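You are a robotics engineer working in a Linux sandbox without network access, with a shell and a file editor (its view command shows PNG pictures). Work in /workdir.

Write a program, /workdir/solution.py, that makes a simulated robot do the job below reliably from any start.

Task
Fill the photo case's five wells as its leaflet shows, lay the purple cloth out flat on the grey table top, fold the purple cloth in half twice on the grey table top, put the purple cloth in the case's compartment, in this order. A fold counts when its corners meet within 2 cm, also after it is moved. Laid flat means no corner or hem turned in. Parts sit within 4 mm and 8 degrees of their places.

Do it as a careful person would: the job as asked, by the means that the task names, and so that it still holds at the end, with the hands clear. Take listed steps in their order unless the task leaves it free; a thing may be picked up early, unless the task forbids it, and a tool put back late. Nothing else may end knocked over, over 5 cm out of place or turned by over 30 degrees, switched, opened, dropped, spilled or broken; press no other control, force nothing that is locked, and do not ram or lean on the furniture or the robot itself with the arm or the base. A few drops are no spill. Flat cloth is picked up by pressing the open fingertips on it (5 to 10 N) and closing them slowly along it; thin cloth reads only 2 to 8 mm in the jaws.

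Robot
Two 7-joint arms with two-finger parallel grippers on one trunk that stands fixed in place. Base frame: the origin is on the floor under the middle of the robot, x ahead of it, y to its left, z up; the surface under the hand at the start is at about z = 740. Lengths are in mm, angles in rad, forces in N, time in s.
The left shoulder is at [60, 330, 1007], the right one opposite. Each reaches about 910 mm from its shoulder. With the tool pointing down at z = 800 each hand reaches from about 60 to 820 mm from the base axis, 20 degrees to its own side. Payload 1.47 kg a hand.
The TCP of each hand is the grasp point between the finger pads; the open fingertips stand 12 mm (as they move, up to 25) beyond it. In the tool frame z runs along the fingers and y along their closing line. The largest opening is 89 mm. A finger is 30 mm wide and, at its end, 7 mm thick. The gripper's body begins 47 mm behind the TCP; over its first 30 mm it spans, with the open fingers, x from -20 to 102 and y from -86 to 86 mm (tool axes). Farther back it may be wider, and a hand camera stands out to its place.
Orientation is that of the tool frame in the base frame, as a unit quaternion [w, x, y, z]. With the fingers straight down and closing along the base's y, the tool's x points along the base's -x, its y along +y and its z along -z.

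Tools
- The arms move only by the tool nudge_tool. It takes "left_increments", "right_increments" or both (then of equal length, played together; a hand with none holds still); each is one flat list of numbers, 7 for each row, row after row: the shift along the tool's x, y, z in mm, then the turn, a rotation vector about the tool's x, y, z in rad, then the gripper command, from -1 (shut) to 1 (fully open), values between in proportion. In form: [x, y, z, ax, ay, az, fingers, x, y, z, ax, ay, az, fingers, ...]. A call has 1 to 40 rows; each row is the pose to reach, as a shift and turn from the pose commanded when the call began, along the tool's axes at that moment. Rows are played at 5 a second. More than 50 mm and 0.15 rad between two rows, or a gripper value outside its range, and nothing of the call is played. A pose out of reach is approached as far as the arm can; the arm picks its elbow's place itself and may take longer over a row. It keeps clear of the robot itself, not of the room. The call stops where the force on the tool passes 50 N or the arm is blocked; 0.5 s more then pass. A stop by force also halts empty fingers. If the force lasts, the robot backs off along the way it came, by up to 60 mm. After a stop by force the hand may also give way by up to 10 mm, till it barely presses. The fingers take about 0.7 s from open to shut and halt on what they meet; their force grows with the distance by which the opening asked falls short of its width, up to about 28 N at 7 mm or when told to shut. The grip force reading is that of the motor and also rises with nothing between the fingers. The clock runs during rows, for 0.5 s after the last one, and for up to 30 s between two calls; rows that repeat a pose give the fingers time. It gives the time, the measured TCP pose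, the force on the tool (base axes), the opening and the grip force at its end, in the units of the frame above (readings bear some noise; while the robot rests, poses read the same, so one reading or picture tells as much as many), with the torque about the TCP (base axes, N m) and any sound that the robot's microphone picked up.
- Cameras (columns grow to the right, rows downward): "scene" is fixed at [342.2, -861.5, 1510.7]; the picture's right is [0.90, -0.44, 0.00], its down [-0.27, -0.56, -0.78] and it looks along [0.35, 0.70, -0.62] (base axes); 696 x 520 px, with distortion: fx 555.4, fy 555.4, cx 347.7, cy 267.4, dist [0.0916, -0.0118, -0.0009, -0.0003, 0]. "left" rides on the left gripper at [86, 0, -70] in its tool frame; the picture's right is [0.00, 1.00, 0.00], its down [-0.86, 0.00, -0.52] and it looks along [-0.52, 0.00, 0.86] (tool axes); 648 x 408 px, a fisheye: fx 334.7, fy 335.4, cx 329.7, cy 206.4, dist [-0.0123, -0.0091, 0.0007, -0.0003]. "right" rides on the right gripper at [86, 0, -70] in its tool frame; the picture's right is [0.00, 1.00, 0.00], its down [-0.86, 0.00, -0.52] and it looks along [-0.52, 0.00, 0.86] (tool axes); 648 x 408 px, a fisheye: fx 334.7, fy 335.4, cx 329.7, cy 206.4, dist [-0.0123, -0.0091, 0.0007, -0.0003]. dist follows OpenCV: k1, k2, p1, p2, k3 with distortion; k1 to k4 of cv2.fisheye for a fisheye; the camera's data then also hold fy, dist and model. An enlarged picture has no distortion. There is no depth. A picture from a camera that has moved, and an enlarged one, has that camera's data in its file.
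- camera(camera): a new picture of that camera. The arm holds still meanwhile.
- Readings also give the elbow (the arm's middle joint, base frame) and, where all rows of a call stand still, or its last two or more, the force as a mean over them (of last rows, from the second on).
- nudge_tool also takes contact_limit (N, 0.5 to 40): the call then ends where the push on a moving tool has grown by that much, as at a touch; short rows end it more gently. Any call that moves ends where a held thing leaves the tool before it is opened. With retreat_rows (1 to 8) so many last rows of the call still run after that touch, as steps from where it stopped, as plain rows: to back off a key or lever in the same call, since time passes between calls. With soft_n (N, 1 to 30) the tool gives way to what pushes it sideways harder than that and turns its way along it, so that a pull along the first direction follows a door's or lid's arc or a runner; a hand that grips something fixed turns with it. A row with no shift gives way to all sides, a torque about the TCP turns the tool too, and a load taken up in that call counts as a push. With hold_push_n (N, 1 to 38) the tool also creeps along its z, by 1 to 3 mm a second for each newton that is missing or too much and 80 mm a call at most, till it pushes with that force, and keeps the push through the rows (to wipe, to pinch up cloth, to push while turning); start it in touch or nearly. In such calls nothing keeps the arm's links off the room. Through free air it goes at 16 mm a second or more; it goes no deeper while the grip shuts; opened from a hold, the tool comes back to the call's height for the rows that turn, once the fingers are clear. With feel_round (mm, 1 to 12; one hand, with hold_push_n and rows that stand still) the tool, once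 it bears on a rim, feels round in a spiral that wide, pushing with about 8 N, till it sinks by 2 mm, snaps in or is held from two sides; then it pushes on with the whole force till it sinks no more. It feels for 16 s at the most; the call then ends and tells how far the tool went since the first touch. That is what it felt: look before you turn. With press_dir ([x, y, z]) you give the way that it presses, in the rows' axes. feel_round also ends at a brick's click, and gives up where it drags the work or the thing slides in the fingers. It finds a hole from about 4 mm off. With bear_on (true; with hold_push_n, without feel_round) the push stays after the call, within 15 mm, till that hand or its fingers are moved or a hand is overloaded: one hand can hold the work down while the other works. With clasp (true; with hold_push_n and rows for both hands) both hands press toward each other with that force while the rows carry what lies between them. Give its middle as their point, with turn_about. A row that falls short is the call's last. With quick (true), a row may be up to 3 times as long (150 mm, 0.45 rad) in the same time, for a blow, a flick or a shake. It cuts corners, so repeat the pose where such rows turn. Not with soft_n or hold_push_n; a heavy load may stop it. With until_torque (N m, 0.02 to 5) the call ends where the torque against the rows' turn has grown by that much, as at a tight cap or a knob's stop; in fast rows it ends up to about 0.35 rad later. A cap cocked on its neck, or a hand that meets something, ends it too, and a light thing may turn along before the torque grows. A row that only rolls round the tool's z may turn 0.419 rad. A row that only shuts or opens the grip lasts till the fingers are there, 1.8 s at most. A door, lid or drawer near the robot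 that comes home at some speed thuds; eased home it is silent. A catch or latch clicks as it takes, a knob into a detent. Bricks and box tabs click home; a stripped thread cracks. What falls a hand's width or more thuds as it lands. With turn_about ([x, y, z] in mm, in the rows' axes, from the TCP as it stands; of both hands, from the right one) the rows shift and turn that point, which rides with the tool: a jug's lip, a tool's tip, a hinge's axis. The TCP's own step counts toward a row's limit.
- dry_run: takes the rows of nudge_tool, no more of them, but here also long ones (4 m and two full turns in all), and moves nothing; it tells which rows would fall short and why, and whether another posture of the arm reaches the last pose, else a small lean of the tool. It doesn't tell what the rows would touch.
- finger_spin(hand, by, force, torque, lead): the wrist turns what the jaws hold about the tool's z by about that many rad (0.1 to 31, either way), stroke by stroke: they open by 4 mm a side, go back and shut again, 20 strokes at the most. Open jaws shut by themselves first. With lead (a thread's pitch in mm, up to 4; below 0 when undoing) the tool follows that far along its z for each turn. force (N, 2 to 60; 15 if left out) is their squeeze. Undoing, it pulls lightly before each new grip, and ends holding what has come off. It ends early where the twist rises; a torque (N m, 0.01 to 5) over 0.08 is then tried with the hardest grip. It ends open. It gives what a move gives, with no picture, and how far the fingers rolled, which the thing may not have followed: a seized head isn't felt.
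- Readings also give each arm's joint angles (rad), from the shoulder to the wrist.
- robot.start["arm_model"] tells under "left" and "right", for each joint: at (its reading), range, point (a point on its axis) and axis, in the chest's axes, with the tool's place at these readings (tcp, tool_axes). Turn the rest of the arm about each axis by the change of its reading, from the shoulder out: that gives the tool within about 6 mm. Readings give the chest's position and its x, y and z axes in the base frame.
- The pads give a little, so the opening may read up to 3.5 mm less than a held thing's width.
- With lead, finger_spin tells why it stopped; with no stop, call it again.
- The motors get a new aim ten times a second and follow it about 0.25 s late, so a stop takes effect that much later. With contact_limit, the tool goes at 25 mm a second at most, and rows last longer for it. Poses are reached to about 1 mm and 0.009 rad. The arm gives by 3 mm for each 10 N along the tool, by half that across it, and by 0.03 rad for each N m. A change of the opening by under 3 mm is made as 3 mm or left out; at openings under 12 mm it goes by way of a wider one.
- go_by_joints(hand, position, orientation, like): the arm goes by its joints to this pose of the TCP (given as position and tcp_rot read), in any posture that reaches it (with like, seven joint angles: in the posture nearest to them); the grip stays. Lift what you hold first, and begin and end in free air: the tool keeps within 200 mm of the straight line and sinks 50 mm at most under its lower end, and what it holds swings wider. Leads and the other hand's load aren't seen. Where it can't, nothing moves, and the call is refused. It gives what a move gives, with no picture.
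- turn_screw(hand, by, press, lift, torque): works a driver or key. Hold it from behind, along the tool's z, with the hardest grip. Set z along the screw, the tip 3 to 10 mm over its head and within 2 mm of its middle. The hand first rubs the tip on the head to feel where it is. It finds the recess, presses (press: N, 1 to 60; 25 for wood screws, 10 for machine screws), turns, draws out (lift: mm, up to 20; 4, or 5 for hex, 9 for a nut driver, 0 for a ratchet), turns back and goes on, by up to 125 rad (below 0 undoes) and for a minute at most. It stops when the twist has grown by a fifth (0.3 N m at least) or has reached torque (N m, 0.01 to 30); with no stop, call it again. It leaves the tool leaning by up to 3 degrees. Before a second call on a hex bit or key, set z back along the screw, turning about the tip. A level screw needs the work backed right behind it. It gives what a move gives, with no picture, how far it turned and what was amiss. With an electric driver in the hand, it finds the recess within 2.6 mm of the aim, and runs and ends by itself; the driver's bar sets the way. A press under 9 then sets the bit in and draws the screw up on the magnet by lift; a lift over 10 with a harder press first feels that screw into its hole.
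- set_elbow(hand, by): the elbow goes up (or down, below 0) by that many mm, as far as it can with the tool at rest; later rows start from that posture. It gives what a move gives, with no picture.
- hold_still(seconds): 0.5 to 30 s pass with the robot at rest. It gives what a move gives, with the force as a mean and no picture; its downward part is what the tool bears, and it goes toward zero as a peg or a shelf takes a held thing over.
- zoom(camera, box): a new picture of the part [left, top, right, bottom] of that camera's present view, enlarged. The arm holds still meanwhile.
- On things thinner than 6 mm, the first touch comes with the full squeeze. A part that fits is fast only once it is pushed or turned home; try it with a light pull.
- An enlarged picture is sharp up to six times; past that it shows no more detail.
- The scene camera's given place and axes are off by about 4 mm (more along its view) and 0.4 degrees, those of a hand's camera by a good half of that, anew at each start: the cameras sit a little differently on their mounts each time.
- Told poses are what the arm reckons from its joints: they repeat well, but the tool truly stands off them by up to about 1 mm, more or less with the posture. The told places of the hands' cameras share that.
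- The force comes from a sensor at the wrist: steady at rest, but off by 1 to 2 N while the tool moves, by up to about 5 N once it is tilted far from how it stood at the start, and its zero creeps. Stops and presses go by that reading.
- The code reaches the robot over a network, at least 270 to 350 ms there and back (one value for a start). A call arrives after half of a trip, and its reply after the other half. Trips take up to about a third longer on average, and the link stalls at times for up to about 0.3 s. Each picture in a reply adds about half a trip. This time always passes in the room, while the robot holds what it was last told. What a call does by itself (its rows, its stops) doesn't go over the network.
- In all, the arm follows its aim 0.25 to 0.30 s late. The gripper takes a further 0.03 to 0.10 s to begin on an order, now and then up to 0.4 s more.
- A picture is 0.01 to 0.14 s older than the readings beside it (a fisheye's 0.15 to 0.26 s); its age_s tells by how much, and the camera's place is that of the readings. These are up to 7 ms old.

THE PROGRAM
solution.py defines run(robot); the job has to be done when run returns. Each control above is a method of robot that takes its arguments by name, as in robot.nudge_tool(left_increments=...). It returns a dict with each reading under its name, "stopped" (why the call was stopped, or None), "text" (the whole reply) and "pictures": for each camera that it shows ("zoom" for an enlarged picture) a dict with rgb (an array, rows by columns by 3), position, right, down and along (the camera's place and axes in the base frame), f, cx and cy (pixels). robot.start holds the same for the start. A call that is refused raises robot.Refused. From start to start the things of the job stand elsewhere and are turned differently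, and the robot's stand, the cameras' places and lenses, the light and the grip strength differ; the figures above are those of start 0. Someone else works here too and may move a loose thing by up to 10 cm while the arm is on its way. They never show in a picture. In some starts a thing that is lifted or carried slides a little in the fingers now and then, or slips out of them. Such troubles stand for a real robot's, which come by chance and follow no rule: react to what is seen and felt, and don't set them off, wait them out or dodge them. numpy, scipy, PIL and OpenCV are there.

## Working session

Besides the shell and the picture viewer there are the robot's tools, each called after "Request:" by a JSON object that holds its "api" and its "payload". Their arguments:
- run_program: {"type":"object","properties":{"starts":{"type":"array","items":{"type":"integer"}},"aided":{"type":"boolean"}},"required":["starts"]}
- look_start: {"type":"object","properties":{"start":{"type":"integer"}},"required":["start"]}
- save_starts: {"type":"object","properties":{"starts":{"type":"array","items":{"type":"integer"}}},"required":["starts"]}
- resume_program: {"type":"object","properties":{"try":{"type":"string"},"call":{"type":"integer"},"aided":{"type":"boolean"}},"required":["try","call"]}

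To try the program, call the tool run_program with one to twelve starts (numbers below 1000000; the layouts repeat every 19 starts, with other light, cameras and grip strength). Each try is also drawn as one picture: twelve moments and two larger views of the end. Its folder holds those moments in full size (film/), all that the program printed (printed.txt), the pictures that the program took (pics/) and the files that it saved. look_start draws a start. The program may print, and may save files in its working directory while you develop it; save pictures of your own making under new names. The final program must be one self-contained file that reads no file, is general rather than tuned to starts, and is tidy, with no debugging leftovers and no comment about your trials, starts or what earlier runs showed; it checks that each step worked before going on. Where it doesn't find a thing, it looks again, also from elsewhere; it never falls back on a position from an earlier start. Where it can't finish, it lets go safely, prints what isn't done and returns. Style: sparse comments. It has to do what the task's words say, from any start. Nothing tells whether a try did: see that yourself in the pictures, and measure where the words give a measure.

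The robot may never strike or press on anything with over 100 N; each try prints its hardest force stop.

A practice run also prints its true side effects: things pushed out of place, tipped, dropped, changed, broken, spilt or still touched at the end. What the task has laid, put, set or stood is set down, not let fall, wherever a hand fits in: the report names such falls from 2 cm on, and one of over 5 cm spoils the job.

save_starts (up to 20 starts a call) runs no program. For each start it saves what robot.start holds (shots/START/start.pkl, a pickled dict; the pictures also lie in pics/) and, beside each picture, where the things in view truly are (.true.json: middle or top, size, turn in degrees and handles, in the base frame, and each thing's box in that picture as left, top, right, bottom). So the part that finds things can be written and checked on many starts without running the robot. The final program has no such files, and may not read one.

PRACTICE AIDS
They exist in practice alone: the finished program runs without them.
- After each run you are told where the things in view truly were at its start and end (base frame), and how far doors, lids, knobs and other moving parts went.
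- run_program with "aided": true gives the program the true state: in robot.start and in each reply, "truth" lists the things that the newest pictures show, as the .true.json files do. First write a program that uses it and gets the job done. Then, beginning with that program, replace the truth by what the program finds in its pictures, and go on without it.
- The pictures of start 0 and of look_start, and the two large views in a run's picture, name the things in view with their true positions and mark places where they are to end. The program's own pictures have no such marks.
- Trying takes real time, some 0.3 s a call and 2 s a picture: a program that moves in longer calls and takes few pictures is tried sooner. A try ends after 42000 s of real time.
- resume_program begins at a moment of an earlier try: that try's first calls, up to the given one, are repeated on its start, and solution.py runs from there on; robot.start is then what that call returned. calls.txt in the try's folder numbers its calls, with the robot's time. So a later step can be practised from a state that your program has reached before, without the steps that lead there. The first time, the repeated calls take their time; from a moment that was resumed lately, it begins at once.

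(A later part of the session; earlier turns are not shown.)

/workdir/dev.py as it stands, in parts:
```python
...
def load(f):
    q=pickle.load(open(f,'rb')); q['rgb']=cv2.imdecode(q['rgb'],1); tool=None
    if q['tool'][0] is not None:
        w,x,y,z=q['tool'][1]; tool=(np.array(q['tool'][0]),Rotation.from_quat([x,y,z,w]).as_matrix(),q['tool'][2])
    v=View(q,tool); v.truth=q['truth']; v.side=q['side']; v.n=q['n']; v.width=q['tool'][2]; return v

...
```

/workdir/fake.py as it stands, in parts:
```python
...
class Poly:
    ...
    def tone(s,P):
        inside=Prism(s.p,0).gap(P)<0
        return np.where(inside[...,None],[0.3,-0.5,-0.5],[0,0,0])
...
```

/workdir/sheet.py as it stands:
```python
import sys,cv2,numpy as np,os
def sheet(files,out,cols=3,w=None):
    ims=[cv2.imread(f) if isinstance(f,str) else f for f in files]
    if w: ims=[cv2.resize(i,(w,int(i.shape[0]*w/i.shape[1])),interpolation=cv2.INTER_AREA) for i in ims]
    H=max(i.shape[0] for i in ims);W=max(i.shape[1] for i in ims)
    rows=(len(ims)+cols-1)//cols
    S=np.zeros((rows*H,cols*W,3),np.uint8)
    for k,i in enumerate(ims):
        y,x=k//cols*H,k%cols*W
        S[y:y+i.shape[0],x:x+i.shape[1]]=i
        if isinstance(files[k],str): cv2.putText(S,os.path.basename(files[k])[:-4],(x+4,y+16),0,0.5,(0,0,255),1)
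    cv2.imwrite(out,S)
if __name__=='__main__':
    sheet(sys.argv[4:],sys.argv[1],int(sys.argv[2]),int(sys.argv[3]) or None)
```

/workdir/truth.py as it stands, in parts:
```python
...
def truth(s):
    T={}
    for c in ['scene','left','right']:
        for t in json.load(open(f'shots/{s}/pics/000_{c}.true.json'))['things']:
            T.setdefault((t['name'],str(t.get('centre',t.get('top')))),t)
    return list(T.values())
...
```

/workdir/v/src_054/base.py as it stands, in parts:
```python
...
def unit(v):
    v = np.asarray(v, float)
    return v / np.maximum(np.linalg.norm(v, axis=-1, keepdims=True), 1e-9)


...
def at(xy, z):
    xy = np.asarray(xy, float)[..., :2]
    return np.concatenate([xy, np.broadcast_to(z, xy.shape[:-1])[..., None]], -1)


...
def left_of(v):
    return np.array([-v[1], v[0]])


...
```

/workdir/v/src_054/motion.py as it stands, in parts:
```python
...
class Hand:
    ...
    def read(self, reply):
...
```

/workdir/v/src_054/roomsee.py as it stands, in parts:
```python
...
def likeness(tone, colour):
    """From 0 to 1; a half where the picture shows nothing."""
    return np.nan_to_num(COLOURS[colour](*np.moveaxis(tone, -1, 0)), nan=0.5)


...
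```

```bash
cd /workdir && python3 story.py '055*'; grep -l Traceback runs/055*/log.txt
```

```text
== runs/055_start123
7/0m  23 | 23/5m s0°(210) 64 | 40/7m s90°(202) 93 z0,3,0,2 387,397 | 55/8m ii 89 z0,2,-2,-32 402,386 | 69/10m s0° 102 z0,0,0,0 482,472 | 72/10m  102 z0,0,0,0 482,472 | 88/12m dF1 52 | 138/18m F29 13.2 2.8<102 2.8 18 False>14 14.0 2.8<113 2.8 17 False>9 14.0 11.6<124 11.6 35 False> 48 max339 | 158/22m AGAINd90°(313) 48 | 176/25m d0°(195) 80 | 191/29m s0°(271) 80 | 206/32m s0°(285) 78 | 224/35m s0°(302) 80 | 242/39m s0°(289) 80 | 259/42m s0°(238) 91 z1,0,0,0 442,414 | 275/45m s0° 103 z0,0,0,4 483,478 | 291/47m dF1 52 | 315/52m F214 14.8 2.4<305 2.4 3 True>[2.4,3.6] 26 max33 | 333/54m STOW[2.8] 26 max17 | SUCCESS | 355/58m AGAIN 29 | 371/62m s0°(147) 41 | 387/66m s0°(218) 47 | 404/69m s0°(203) 48 | 420/71m d0°(243) 83 | STOPPED CAP
== runs/055_start124
6/0m  19 | 23/4m s0°(309) 29 | 41/7m s0°(366) 61 | 59/9m s0°(295) 75 | 76/12m s0°(226) 74 | 91/14m s0°(294) 94 z3,0,15,5 461,461 | 106/16m s0°(290) 99 z0,4,8,5 481,468 | 120/18m s0° 101 z0,9,9,0 482,476 | 123/18m  101 z0,9,9,0 482,476 | 138/20m dF1 51 | 163/25m F29 15.5 13.2<153 13.2 17 True>[12.5,2.8] 30 max116 | 180/28m AGAIN 35 | 195/31m s0°(320) 83 | 212/34m s0°(264) 85 z0,3,0,0 381,452 | 228/37m s0°(317) 76 | 245/41m s0°(265) 77 | 260/44m s0°(238) 88 z10,6,4,8 439,398 | 275/47m s0° 101 z3,1,8,12 481,468 | 290/49m dF1 51 | 326/58m F29 14.8 2.5<305 2.5 19 False>14 16.0 5.2<316 5.2 16 True>[5.2,2.0] 29 max96 | 343/61m AGAIN 39 | 358/64m s0°(192) 72 | 374/67m s0°(297) 75 | 390/69m s0°(322) 78 | 407/71m s0°(195) 87 z3,8,0,13 355,457 | STOPPED CAP
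== runs/055_start125
6/0m  25 | 22/4m s0°(253) 74 | 37/6m s0°(112) 44 | 53/9m d0°(253) 40 | 69/11m s0°(329) 39 | 82/13m d0°!slip 37 | 92/14m !slip 36 | 110/16m s0°(291) 40 | 126/19m s105°(300) 98 z2,0,0,0 491,460 | 129/19m  98 z2,0,0,0 491,460 | 140/19m d 99 z1,0,0,0 476,486 | 155/22m F1 50 pairs[6, 7] | 179/26m F214 15.7 2.3<170 2.3 9 True>[2.0,2.3] 26 max35 | 195/29m AGAIN 30 | 212/34m s0°(269) 44 | 227/38m s0°(279) 47 | 247/42m d0°(299) 47 | 265/46m s0°(329) 50 | 282/49m s0°(299) 75 | 299/52m s0°(337) 80 | 314/56m s0°(278) 78 | 330/59m s0°(303) 80 | 345/62m s0°(187) 98 z6,1,14,22 474,441 | 353/63m i 101 z7,4,14,23 474,460 | 367/65m dF1 51 | STOPPED CAP
== runs/055_start127
6/0m  22 | 23/4m s0°(233) 63 | 40/6m s105°(220) 81 | 56/8m s0°(302) 102 z0,0,0,0 486,477 | 60/8m  102 z0,0,0,0 486,477 | 71/9m d 101 z0,0,0,0 476,487 | 86/11m F1 51 pairs[2, 3] | 111/14m F29 14.3 2.9<101 2.9 9 True>[2.9,3.5] 26 max50 | 129/15m STOW[3.3] 26 max43 | SUCCESS | 149/18m AGAIN 27 | 166/22m s0°(189) 36 | 183/27m s0°(276) 56 | 199/30m s105°(305) 98 z4,15,0,12 468,469 | 215/32m dF1 51 | 266/42m F214 12.3 2.0<230 2.0 45 False>9 12.8 2.0<241 2.0 44 False>9 13.2 2.0<252 2.0 55 False> 45 max342 | 286/45m AGAINd0°(309) 50 | 302/48m s105°(163) 91 z0,13,2,3 470,377 | 320/49m iii 93 z-1,13,1,0 474,374 | 334/52m s0° 100 z0,14,13,12 476,466 | 351/54m dF1 51 | 403/64m F29 14.3 12.3<367 12.3 33 False>14 14.7 8.8<378 8.8 28 False>14 14.1 11.2<389 11.2 38 False> 47 max339 | 420/67m AGAINd0°(319) 89 z0,-1,1,7 438,427 | 437/69m s0°(314) 88 z0,0,10,8 441,416 | 454/71m s0°(304) 87 z0,-1,10,8 435,413 | STOPPED CAP
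== runs/055_start129
6/0m  26 | 23/5m s0°(196) 68 | 39/7m s0°!slip(283) 24 | 57/10m d0°(271) 30 | 76/13m s0°(309) 44 | 94/16m d0°(200) 55 | 112/17m  32 | 130/21m s0°(251) 75 | 149/24m s165°(304) 96 z8,0,0,0 481,464 | 162/25m ii 96 z7,0,0,-18 478,457 | 177/28m s0° 101 z7,0,0,1 481,479 | 181/28m  101 z7,0,0,1 481,479 | 197/30m dF1 51 | 247/40m F214 15.6 11.6<212 11.6 29 False>14 16.8 11.6<223 11.6 29 False>14 15.2 3.2<234 3.2 30 False> 47 max307 | 265/44m AGAINd0°(324) 50 | 281/48m d0°(288) 46 | 298/52m s0°(200) 56 | 314/55m s165°(246) 78 | 329/58m s0°(214) 81 | 345/61m s165°(305) 92 z0,9,9,7 480,405 | 359/64m s0° 101 z1,22,4,20 486,446 | 368/64m i 102 z1,21,4,8 487,459 | 382/66m dF1 51 | 401/68m F2 47 max327 | 418/71m AGAINd0°(294) 46 | STOPPED CAP
== runs/055_start130
6/0m  20 | 23/4m s0°(133) 42 | 38/6m s0°(272) 91 z0,16,0,0 426,422 | 51/7m ii 91 z0,16,0,0 426,424 | 66/9m s0° 99 z0,20,0,0 465,457 | 81/10m ii 101 z0,21,0,0 481,458 | 96/12m s0° 101 z0,20,0,0 482,460 | 105/12m i 101 z0,14,0,0 482,470 | 108/12m  101 z0,14,0,0 482,470 | 123/14m dF1 51 | 160/20m F214 14.5 2.8<139 2.5 20 False>9 12.8 4.0<150 4.0 4 True>[4.0,4.0] 25 max20 | 178/22m STOW[3.2] 26 max24 | SUCCESS | 200/26m AGAIN 40 | 217/30m s0°(294) 44 | 234/34m s0°(274) 50 | 251/37m s0°(308) 53 | 268/40m d0°(323) 60 | 285/44m s0°(299) 62 | 298/45m d0° 61 | 313/48m s0°(260) 74 | 329/51m s0°(231) 83 | 345/54m s0° 99 z1,5,0,0 477,475 | 361/56m s0°(295) 101 z9,16,0,0 479,476 | 377/59m dF1 51 | 402/64m F214 14.0 4.8<392 4.8 8 True>[4.5,2.8] 26 max26 | 422/66m STOW[3.2] 26 max18 | SUCCESS | 442/69m AGAIN 27 | 459/71m s0°(87) 42 | STOPPED CAP
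== runs/055_start132
6/0m  23 | 22/4m s0°(246) 60 | 37/7m s0°(258) 70 | 54/8m s90°(305) 100 z0,0,0,12 487,472 | 57/9m  100 z0,0,0,12 487,472 | 71/9m d 100 z0,0,0,11 478,485 | 86/11m F1 50 pairs[2, 12] | 109/14m F214 14.1 2.7<100 2.7 4 True>[2.7,2.1] 25 max19 | 129/16m STOW[3.6] 26 max19 | SUCCESS | 149/18m AGAIN 32 | 166/22m s0°(195) 48 | 182/26m s90°(252) 82 | 197/29m s0°(271) 100 z2,0,0,14 484,443 | 205/29m i 100 z2,0,0,14 484,429 | 220/32m s0°(309) 101 z3,0,0,14 482,442 | 228/32m i 101 z3,0,0,14 482,447 | 244/34m s0°(290) 101 z3,0,0,13 483,448 | 261/37m dF1 50 | 279/39m F2 45 max348 | 298/43m AGAINd0°(302) 39 | 312/45m d0° 39 | 329/48m s0°(313) 39 | 344/52m d0°!slip 39 | 361/55m  35 | 377/59m s90°!slip 37 | 394/63m d0°(338) 44 | 410/66m s0°(252) 68 | 425/68m s0°!slip(282) 75 | 440/70m s90°(301) 90 z17,3,29,2 443,408 | 455/71m s0°(296) 96 z14,10,0,0 475,452 | STOPPED CAP
== runs/055_start133
6/0m  25 | 19/2m s0°!slip 26 | 34/6m d0°(250) 63 | 50/8m s105°(287) 40 | 66/11m d0°(252) 49 | 84/14m s0°(355) 41 | 102/16m d0°(303) 39 | 117/18m  33 | 135/22m s0°(365) 54 | 155/26m s0°(264) 50 | 172/29m d90°(226) 70 | 189/33m s0°(279) 93 z33,14,0,17 442,438 | 205/35m s0°(315) 97 z6,13,0,0 475,446 | 219/36m ii 97 z6,16,0,0 476,457 | 236/39m s0°(310) 101 z5,17,6,2 479,473 | 239/39m  101 z5,17,6,2 479,473 | 253/41m dF1 51 | 303/53m F29 14.7 2.1<268 2.1 24 False>!slip9 15.6 14.4<279 2.1 29 False>9 16.5 2.7<290 2.7 25 False> 48 max322 | 351/64m F214 14.7 2.7<316 2.7 27 False>9 14.4 2.7<327 2.7 27 False>9 15.9 2.7<338 2.7 22 False> 48 max326 | STOPPED CAP
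== runs/055_start134
7/0m  22 | 23/5m s0°(174) 48 | 39/7m s90°(197) 81 | 56/9m s0°(285) 92 z0,6,-28,0 472,458 | 70/10m ii 86 z0,6,-70,-11 431,472 | 85/12m s0°(290) 96 z0,4,-2,0 483,463 | 100/14m s0°(307) 100 z0,25,0,0 488,455 | 103/14m  100 z0,25,0,0 488,455 | 115/14m d 99 z0,12,0,0 477,478 | 130/16m F1 50 pairs[4, 16] | 181/26m F214 15.6 1.9<145 1.9 40 False>14 13.2 1.9<156 1.9 30 False>9 14.8 1.9<167 1.9 30 False> 44 max314 | 198/29m AGAINd0°(313) 54 | 214/32m s0°(327) 89 z0,0,0,3 446,428 | 230/35m s0°(328) 88 z1,16,0,3 433,433 | 247/37m s0° 88 z6,15,0,2 433,430 | 262/39m s0° 88 z5,14,0,2 435,432 | 280/42m O0°(305) 91 z5,14,4,8 447,414 | 289/43m i 92 z5,11,4,9 448,420 | 305/46m s0°(278) 89 z4,5,3,6 429,416 | 320/48m s0° 101 z7,11,16,13 474,455 | 329/49m i 101 z7,11,16,10 474,465 | 340/50m d 101 z8,9,16,10 465,477 | 356/52m F1 50 pairs[14, 25] | 405/61m F29 12.4 1.9<373 1.9 12 False>14 12.4 1.9<384 1.9 13 False>9 13.9 2.9<395 2.9 16 True>[2.9,1.6] 26 max92 | 425/64m AGAIN 22 | 443/68m s0°(175) 21 | 459/71m d0°(175) 23 | STOPPED CAP
== runs/055_start136
14/0m  21 | 28/2m s0°!slip 22 | 43/6m d0°(206) 73 | 58/8m s0°(302) 77 | 74/10m s0°(195) 79 | 90/12m s0°(300) 102 z13,9,1,2 479,481 | 105/14m s0° 102 z12,3,2,4 482,482 | 109/14m  102 z12,3,2,4 482,482 | 124/16m dF1 51 | 149/20m F214 15.0 3.1<139 3.1 7 True>[3.1,2.8] 26 max36 | 167/23m STOW[2.1] 26 max16 | SUCCESS | 187/26m AGAIN 34 | 202/31m s0°(302) 44 | 219/35m s0°(294) 41 | 235/39m d180°(148) 44 | 251/44m s0°(305) 26 | 266/49m d0°(100) 32 | 283/53m  24 | 295/55m s0°!slip 22 | 310/60m d0°(105) 25 | 329/64m s0°(108) 20 | 348/69m d0°(105) 21 | STOPPED CAP
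== runs/055_start137
6/0m  22 | 23/5m s0°(239) 62 | 38/7m s0°(236) 66 | 54/10m d0°(299) 86 z0,10,0,0 433,437 | 71/12m s0°(314) 87 z0,6,0,0 424,431 | 87/13m s0°(320) 88 z0,7,0,0 425,436 | 102/15m s0° 88 z0,7,0,0 423,436 | 117/17m O0° 91 z1,17,0,1 449,454 | 126/17m i 102 z5,0,0,1 484,483 | 130/17m  101 z5,0,0,1 484,483 | 148/20m dF1 50 | 167/23m F2 49 max346 | 191/28m F2!slip14 15.8 14.8<181 3.2 3 True>[3.2,2.9] 25 max23 | 211/29m STOW[3.2] 26 max15 | SUCCESS | 231/33m AGAIN 30 | 248/38m s0°(197) 38 | 266/42m s0°(324) 40 | 286/47m d0°(245) 35 | 302/51m s0°(234) 69 | 317/54m s0°(304) 99 z0,0,0,23 474,460 | 326/54m i 100 z0,0,0,16 474,479 | 343/57m dF1 50 | 361/60m F2 48 max340 | 379/63m F2 48 max340 | 404/67m F29 16.9 6.8<394 3.6 13 True>[3.6,2.9] 25 max26 | 424/69m STOW[3.2] 26 max27 | SUCCESS | 439/70m AGAIN 26 | STOPPED CAP
== runs/055_start138
6/0m  23 | 23/5m s0°(206) 53 | 38/7m s0°(188) 59 | 55/10m s0°(215) 68 | 71/12m s0°(274) 75 | 86/14m s180°(295) 88 z10,17,15,12 440,431 | 101/16m s0°(288) 98 z0,2,0,0 482,478 | 117/19m s0°(293) 94 z0,0,0,0 475,457 | 126/19m i 96 z0,0,0,0 474,466 | 142/22m s0°(303) 95 z0,0,1,0 478,435 | 158/26m s0°(292) 91 z0,0,2,1 477,414 | 168/26m i 96 z5,0,6,1 479,437 | 183/29m O0° 88 z3,13,39,2 422,425 | 200/32m s0°(312) 84 | 216/36m s0°(318) 81 | 233/39m s0°(269) 81 | 249/42m s0° 99 z10,7,-1,0 483,467 | 253/42m  99 z10,7,-1,0 483,467 | 264/43m d 97 z11,8,0,1 466,484 | 278/45m F1 50 pairs[5, 16] | 297/48m F2 48 max344 | 331/57m F214 15.2 4.4<310 3.2 18 False>9 16.3 3.2<321 3.2 6 True>[3.2,3.2] 25 max44 | 351/59m STOW[3.2] 26 max12 | SUCCESS | 371/63m AGAIN 35 | 387/65m s0°(215) 60 | 403/68m s0°(325) 60 | 419/71m d0°(320) 49 | STOPPED CAP
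```

```bash
cd /workdir && cat show.py; cat surveys.py; for d in runs/055*; do s=${d##*start}; grep -h -e TUNNEL -e PIC $d/log.txt | awk -v s=$s '{if($1=="TUNNEL"){t=$3}else{printf "55_%s:%s 55_%s:%s %s %s %s\n",s,t,s,$2,$3,$4,$5}}'; done > v/list.txt; cat -n v/list.txt | head -60
```

```text
"""show.py cols width RUN_start:n ..."""
import sys,pickle,cv2,numpy as np
from sheet import sheet
ims=[]
for a in sys.argv[3:]:
    r,n=a.split(':'); r,s=r.split('_'); q=pickle.load(open(f'runs/{int(r):03d}_start{s}/pk/{int(n):03d}.pkl','rb'))
    im=cv2.imdecode(q['rgb'],1)[:,:,::-1].copy(); cv2.putText(im,a,(5,24),0,.8,(0,0,255),2); ims.append(im)
sheet(ims,'v/a.png',int(sys.argv[1]),int(sys.argv[2]))
"""surveys.py RUNGLOB size [first last]: one row per start"""
exec(open('dev.py').read())
rows=[]; S=int(sys.argv[2]); sl=slice(*map(int,sys.argv[3:5])) if len(sys.argv)>4 else slice(int(sys.argv[3]),None) if len(sys.argv)>3 else slice(None)
for d in sorted(sum((glob.glob(f'runs/{g}') for g in sys.argv[1].split(',')),[]),key=lambda d:(d[5:8],int(d.split('start')[-1]))):
    ims=[]; L=open(d+'/log.txt').read().split('\n')
    for a,l in zip(L,L[1:]):
        if not l.startswith('survey'): continue
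        v=load(f"{d}/pk/{int(a[1:a.index(']')]):03d}.pkl")
        c=v.on_plane(v.size/2,742)[:2]; r=max(norm(v.on_plane(v.size*[0,.5],742)[:2]-c),150)
        g=np.linspace(r,-r,2*S); P=at(np.dstack(np.meshgrid(c[0]+g,c[1]+g,indexing='ij')),742)
        im=cv2.remap(v.rgb[:,:,::-1].copy(),np.float32(v.project(P)),None,cv2.INTER_LINEAR); im=np.uint8(255*(im/255)**0.8)
        if 'purple cloth' in v.truth:
            for q in v.truth['purple cloth']['own_corners']: cv2.circle(im,(int(S-(q[1]-c[1])/r*S),int(S-(q[0]-c[0])/r*S)),4,(0,255,0),-1)
        im=cv2.resize(im,(S,S),interpolation=cv2.INTER_AREA); cv2.putText(im,f"{d.split('start')[-1]}:{v.n}",(2,12),0,.45,(0,0,255),1); ims.append(im)
    rows.append(ims[sl])
n=max(map(len,rows)); rows=[r+[np.zeros((S,S,3),np.uint8)]*(n-len(r)) for r in rows]
cv2.imwrite('v/a.png',np.hstack([np.vstack(r) for r in rows]) if len(rows)>n else np.vstack([np.hstack(r) for r in rows]))
     1	55_123:97 55_123:102 2.8 18 False
     2	55_123:108 55_123:113 2.8 17 False
     3	55_123:119 55_123:124 11.6 35 False
     4	55_123:300 55_123:305 2.4 3 True
     5	55_124:148 55_124:153 13.2 17 True
     6	55_124:300 55_124:305 2.5 19 False
     7	55_124:311 55_124:316 5.2 16 True
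     8	55_125:165 55_125:170 2.3 9 True
     9	55_125:377 55_125:382 2.9 36 False
    10	55_125:388 55_125:393 3.2 40 False
    11	55_125:399 55_125:404 11.5 43 False
    12	55_127:96 55_127:101 2.9 9 True
    13	55_127:225 55_127:230 2.0 45 False
    14	55_127:236 55_127:241 2.0 44 False
    15	55_127:247 55_127:252 2.0 55 False
    16	55_127:362 55_127:367 12.3 33 False
    17	55_127:373 55_127:378 8.8 28 False
    18	55_127:384 55_127:389 11.2 38 False
    19	55_129:207 55_129:212 11.6 29 False
    20	55_129:218 55_129:223 11.6 29 False
    21	55_129:229 55_129:234 3.2 30 False
    22	55_130:134 55_130:139 2.5 20 False
    23	55_130:145 55_130:150 4.0 4 True
    24	55_130:387 55_130:392 4.8 8 True
    25	55_132:95 55_132:100 2.7 4 True
    26	55_133:263 55_133:268 2.1 24 False
    27	55_133:274 55_133:279 2.1 29 False
    28	55_133:285 55_133:290 2.7 25 False
    29	55_133:311 55_133:316 2.7 27 False
    30	55_133:322 55_133:327 2.7 27 False
    31	55_133:333 55_133:338 2.7 22 False
    32	55_133:359 55_133:364 2.1 16 False
    33	55_133:370 55_133:375 2.7 19 False
    34	55_133:381 55_133:386 2.7 19 False
    35	55_134:140 55_134:145 1.9 40 False
    36	55_134:151 55_134:156 1.9 30 False
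    37	55_134:162 55_134:167 1.9 30 False
    38	55_134:368 55_134:373 1.9 12 False
    39	55_134:379 55_134:384 1.9 13 False
    40	55_134:390 55_134:395 2.9 16 True
    41	55_136:134 55_136:139 3.1 7 True
    42	55_137:176 55_137:181 3.2 3 True
    43	55_137:389 55_137:394 3.6 13 True
    44	55_138:305 55_138:310 3.2 18 False
    45	55_138:316 55_138:321 3.2 6 True
```

```bash
cd /workdir && python3 show.py 6 300 $(for k in 1 4 5 8 12 13 16 19 22 23 24 25 26 35 41 42 43 44; do sed -n ${k}p v/list.txt | cut -d' ' -f1,2; done)
```

```text
(no output)
```

View /workdir/v/a.png

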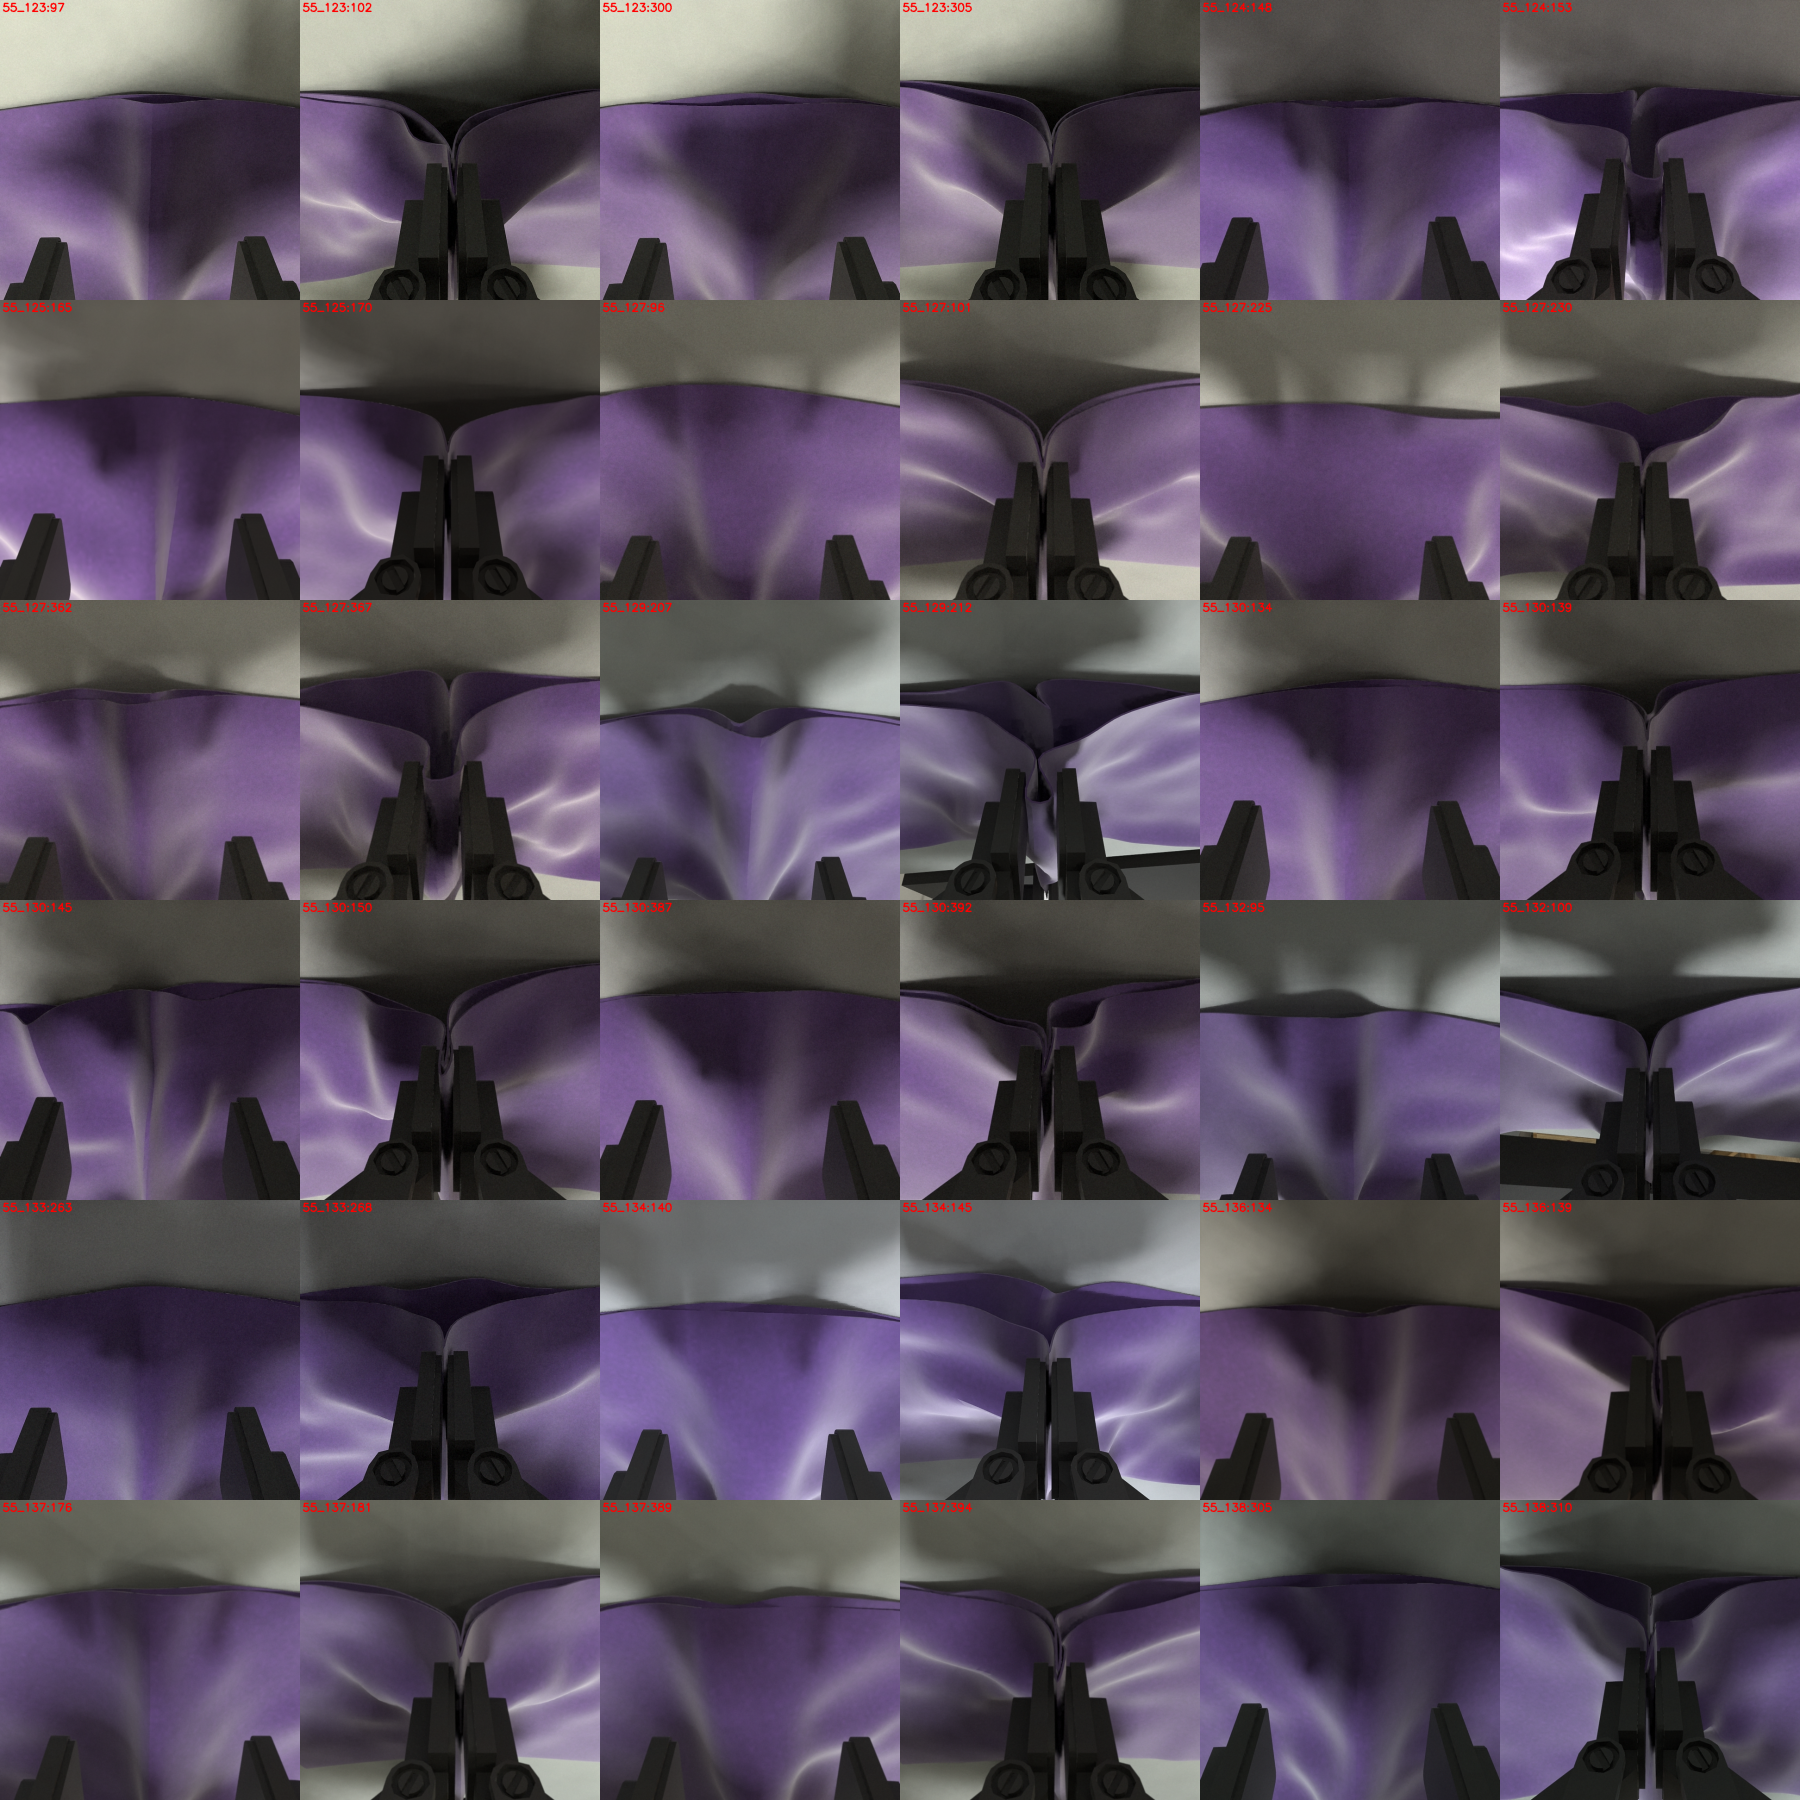

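```bash
cd /workdir && cat > v/bites.py <<'EOF'
exec(open('dev.py').read())
import re
for d in sorted(sum((glob.glob('runs/'+g) for g in sys.argv[1].split(',')),[])):
    L=open(d+'/log.txt').read().split('\n'); first=True
    for i,l in enumerate(L):
        if l.startswith('PHASE'): first=True
        if l.startswith('  TUNNEL') and first:
            first=False; n=int(l.split()[2]); v=load(f'{d}/pk/{n:03d}.pkl'); pos,rot,w=v.tool
            j=next((j for j in range(i,min(i+14,len(L))) if L[j].startswith('  PIC')),None)
            if j is None: print(d[5:],n,'no bite',l); continue
            b=next(x for x in L[i:j] if x.startswith('  BITE')); g=next(x for x in L[i:j] if 'hold_push' in x); t=next(x for x in L[i:j] if 'contact_limit' in x)
            out=unit(rot[:2,0]); lean=np.degrees(np.arcsin(rot[:2,2]@out))
            P=np.array(eval(re.search(r' [LR](\[.*?\])',g)[1])); tip=P+25*rot[:,2]
            U=np.arange(-20,60,.5); pr=likeness(v.tone(at(tip[:2]+U[:,None]*out,745)),'sheen')>.6; hem=U[pr].max() if pr.any() else -99
            C=np.array(v.truth['purple cloth']['own_corners'])[:,:2]; lat=np.sort((C-tip[:2])@left_of(out))
            print(d[5:],n,v.side[0],'lean %3.0f'%lean,'hem %2.0f'%hem,'lat',lat.round(),b.split()[1:],re.search(r'F\[.*?\]',g)[0],re.search(r'F\[.*?\]',t)[0],'z',P[2],L[j].split()[2:])
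EOF
python3 v/bites.py '055*'
```

```text
055_start123 97 l lean -10 hem 25 lat [-169. -165.  154.  169.] ['9', '13.2', '2.8', '4.4'] F[0.2,1.1,7.8] F[0.3,0.2,1.3] z 768.6 ['2.8', '18', 'False']
055_start123 300 l lean -10 hem 26 lat [-170. -165.  161.  165.] ['14', '14.8', '2.4', '10.2'] F[1.1,1.0,7.2] F[0.5,0.2,1.3] z 768.7 ['2.4', '3', 'True']
055_start124 148 l lean  -0 hem 20 lat [-162. -160.  160.  165.] ['9', '15.5', '13.2', '4.3'] F[-0.4,0.0,9.5] F[-0.2,-0.5,1.3] z 767.1 ['13.2', '17', 'True']
055_start124 300 l lean  -0 hem 19 lat [-167. -165.  166.  170.] ['9', '14.8', '2.5', '5.1'] F[0.6,-0.3,7.7] F[0.2,-0.6,1.5] z 767.3 ['2.5', '19', 'False']
055_start125 165 l lean  -0 hem 23 lat [-169. -164.  165.  171.] ['14', '15.7', '2.3', '10.9'] F[-0.8,-0.3,6.7] F[0.1,0.4,1.7] z 767.3 ['2.3', '9', 'True']
055_start125 377 l lean   0 hem 18 lat [-159. -158.  146.  166.] ['14', '15.7', '2.9', '9.7'] F[0.5,0.0,7.7] F[-0.5,-0.6,1.5] z 767.0 ['2.9', '36', 'False']
055_start127 96 r lean -10 hem 26 lat [-170. -169.  168.  171.] ['9', '14.3', '2.9', '2.7'] F[-0.1,-0.5,8.2] F[-0.6,0.0,1.5] z 769.2 ['2.9', '9', 'True']
055_start127 225 r lean -10 hem 16 lat [-172. -169.  157.  167.] ['14', '12.3', '2.0', '7.5'] F[0.0,-0.3,8.1] F[-0.2,0.0,1.0] z 768.6 ['2.0', '45', 'False']
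055_start127 362 r lean -10 hem 24 lat [-166. -154.  158.  159.] ['9', '14.3', '12.3', '2.0'] F[-0.2,0.1,8.6] F[0.3,-0.5,0.7] z 768.8 ['12.3', '33', 'False']
055_start129 207 r lean -20 hem 12 lat [-162. -162.  149.  159.] ['14', '15.6', '11.6', '8.0'] F[-0.7,-2.2,8.9] F[-0.5,0.2,0.6] z 770.3 ['11.6', '29', 'False']
055_start129 392 no bite   TUNNEL 2.8 392
055_start130 134 l lean   0 hem 29 lat [-165. -161.  164.  171.] ['14', '14.5', '2.8', '10.1'] F[0.3,-1.3,8.0] F[0.2,-0.5,1.7] z 767.3 ['2.5', '20', 'False']
055_start130 387 l lean   0 hem 24 lat [-163. -163.  167.  168.] ['14', '14.0', '4.8', '10.1'] F[-0.1,0.2,7.4] F[0.0,0.1,1.8] z 767.2 ['4.8', '8', 'True']
055_start132 95 l lean -20 hem 14 lat [-163. -161.  166.  166.] ['14', '14.1', '2.7', '9.1'] F[0.2,-0.3,8.7] F[0.0,0.0,1.2] z 768.6 ['2.7', '4', 'True']
055_start132 270 no bite   TUNNEL 2.1 270
055_start133 263 l lean  -0 hem 26 lat [-169. -151.  167.  168.] ['9', '14.7', '2.1', '5.1'] F[-0.4,-0.2,6.7] F[0.1,-0.3,1.6] z 766.8 ['2.1', '24', 'False']
055_start133 311 l lean   0 hem 30 lat [-144. -135.  149.  163.] ['14', '14.7', '2.7', '10.0'] F[0.6,-1.0,7.9] F[0.8,-0.4,2.0] z 766.7 ['2.7', '27', 'False']
055_start133 359 l lean  -0 hem 30 lat [-146. -144.  149.  161.] ['14', '15.9', '15.9', '9.6'] F[0.6,-0.3,8.3] F[0.5,-0.3,2.2] z 766.7 ['2.1', '16', 'False']
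055_start134 140 r lean -10 hem 20 lat [-172. -163.  163.  167.] ['14', '15.6', '1.9', '8.8'] F[0.0,0.3,9.1] F[1.0,0.2,1.6] z 769.4 ['1.9', '40', 'False']
055_start134 368 r lean -10 hem 16 lat [-157. -145.  166.  167.] ['9', '12.4', '1.9', '3.4'] F[0.1,-0.3,8.5] F[0.1,0.6,1.9] z 769.0 ['1.9', '12', 'False']
055_start136 134 l lean   0 hem 16 lat [-159. -152.  141.  164.] ['14', '15.0', '3.1', '10.5'] F[-1.0,-0.3,10.6] F[0.2,0.2,1.6] z 766.9 ['3.1', '7', 'True']
055_start137 158 no bite   TUNNEL 3.2 158
055_start137 176 r lean -10 hem 24 lat [-167. -165.  160.  164.] ['14', '15.8', '14.8', '7.5'] F[-0.3,0.3,8.5] F[-0.4,0.1,1.0] z 768.9 ['3.2', '3', 'True']
055_start137 352 no bite   TUNNEL 3.2 352
055_start137 370 no bite   TUNNEL 3.2 370
055_start137 389 r lean -10 hem 18 lat [-164. -160.  157.  162.] ['9', '16.9', '6.8', '2.9'] F[-0.7,-1.3,8.4] F[-1.0,-0.3,1.1] z 768.9 ['3.6', '13', 'True']
055_start138 288 no bite   TUNNEL 2.8 288
055_start138 305 l lean  -0 hem 30 lat [-162. -161.  161.  166.] ['14', '15.2', '4.4', '10.4'] F[-0.3,0.2,9.3] F[0.0,0.6,1.3] z 767.1 ['3.2', '18', 'False']
```

```bash
cd /workdir && python3 surveys.py '055*' 150 0 13
```

```text
(no output)
```

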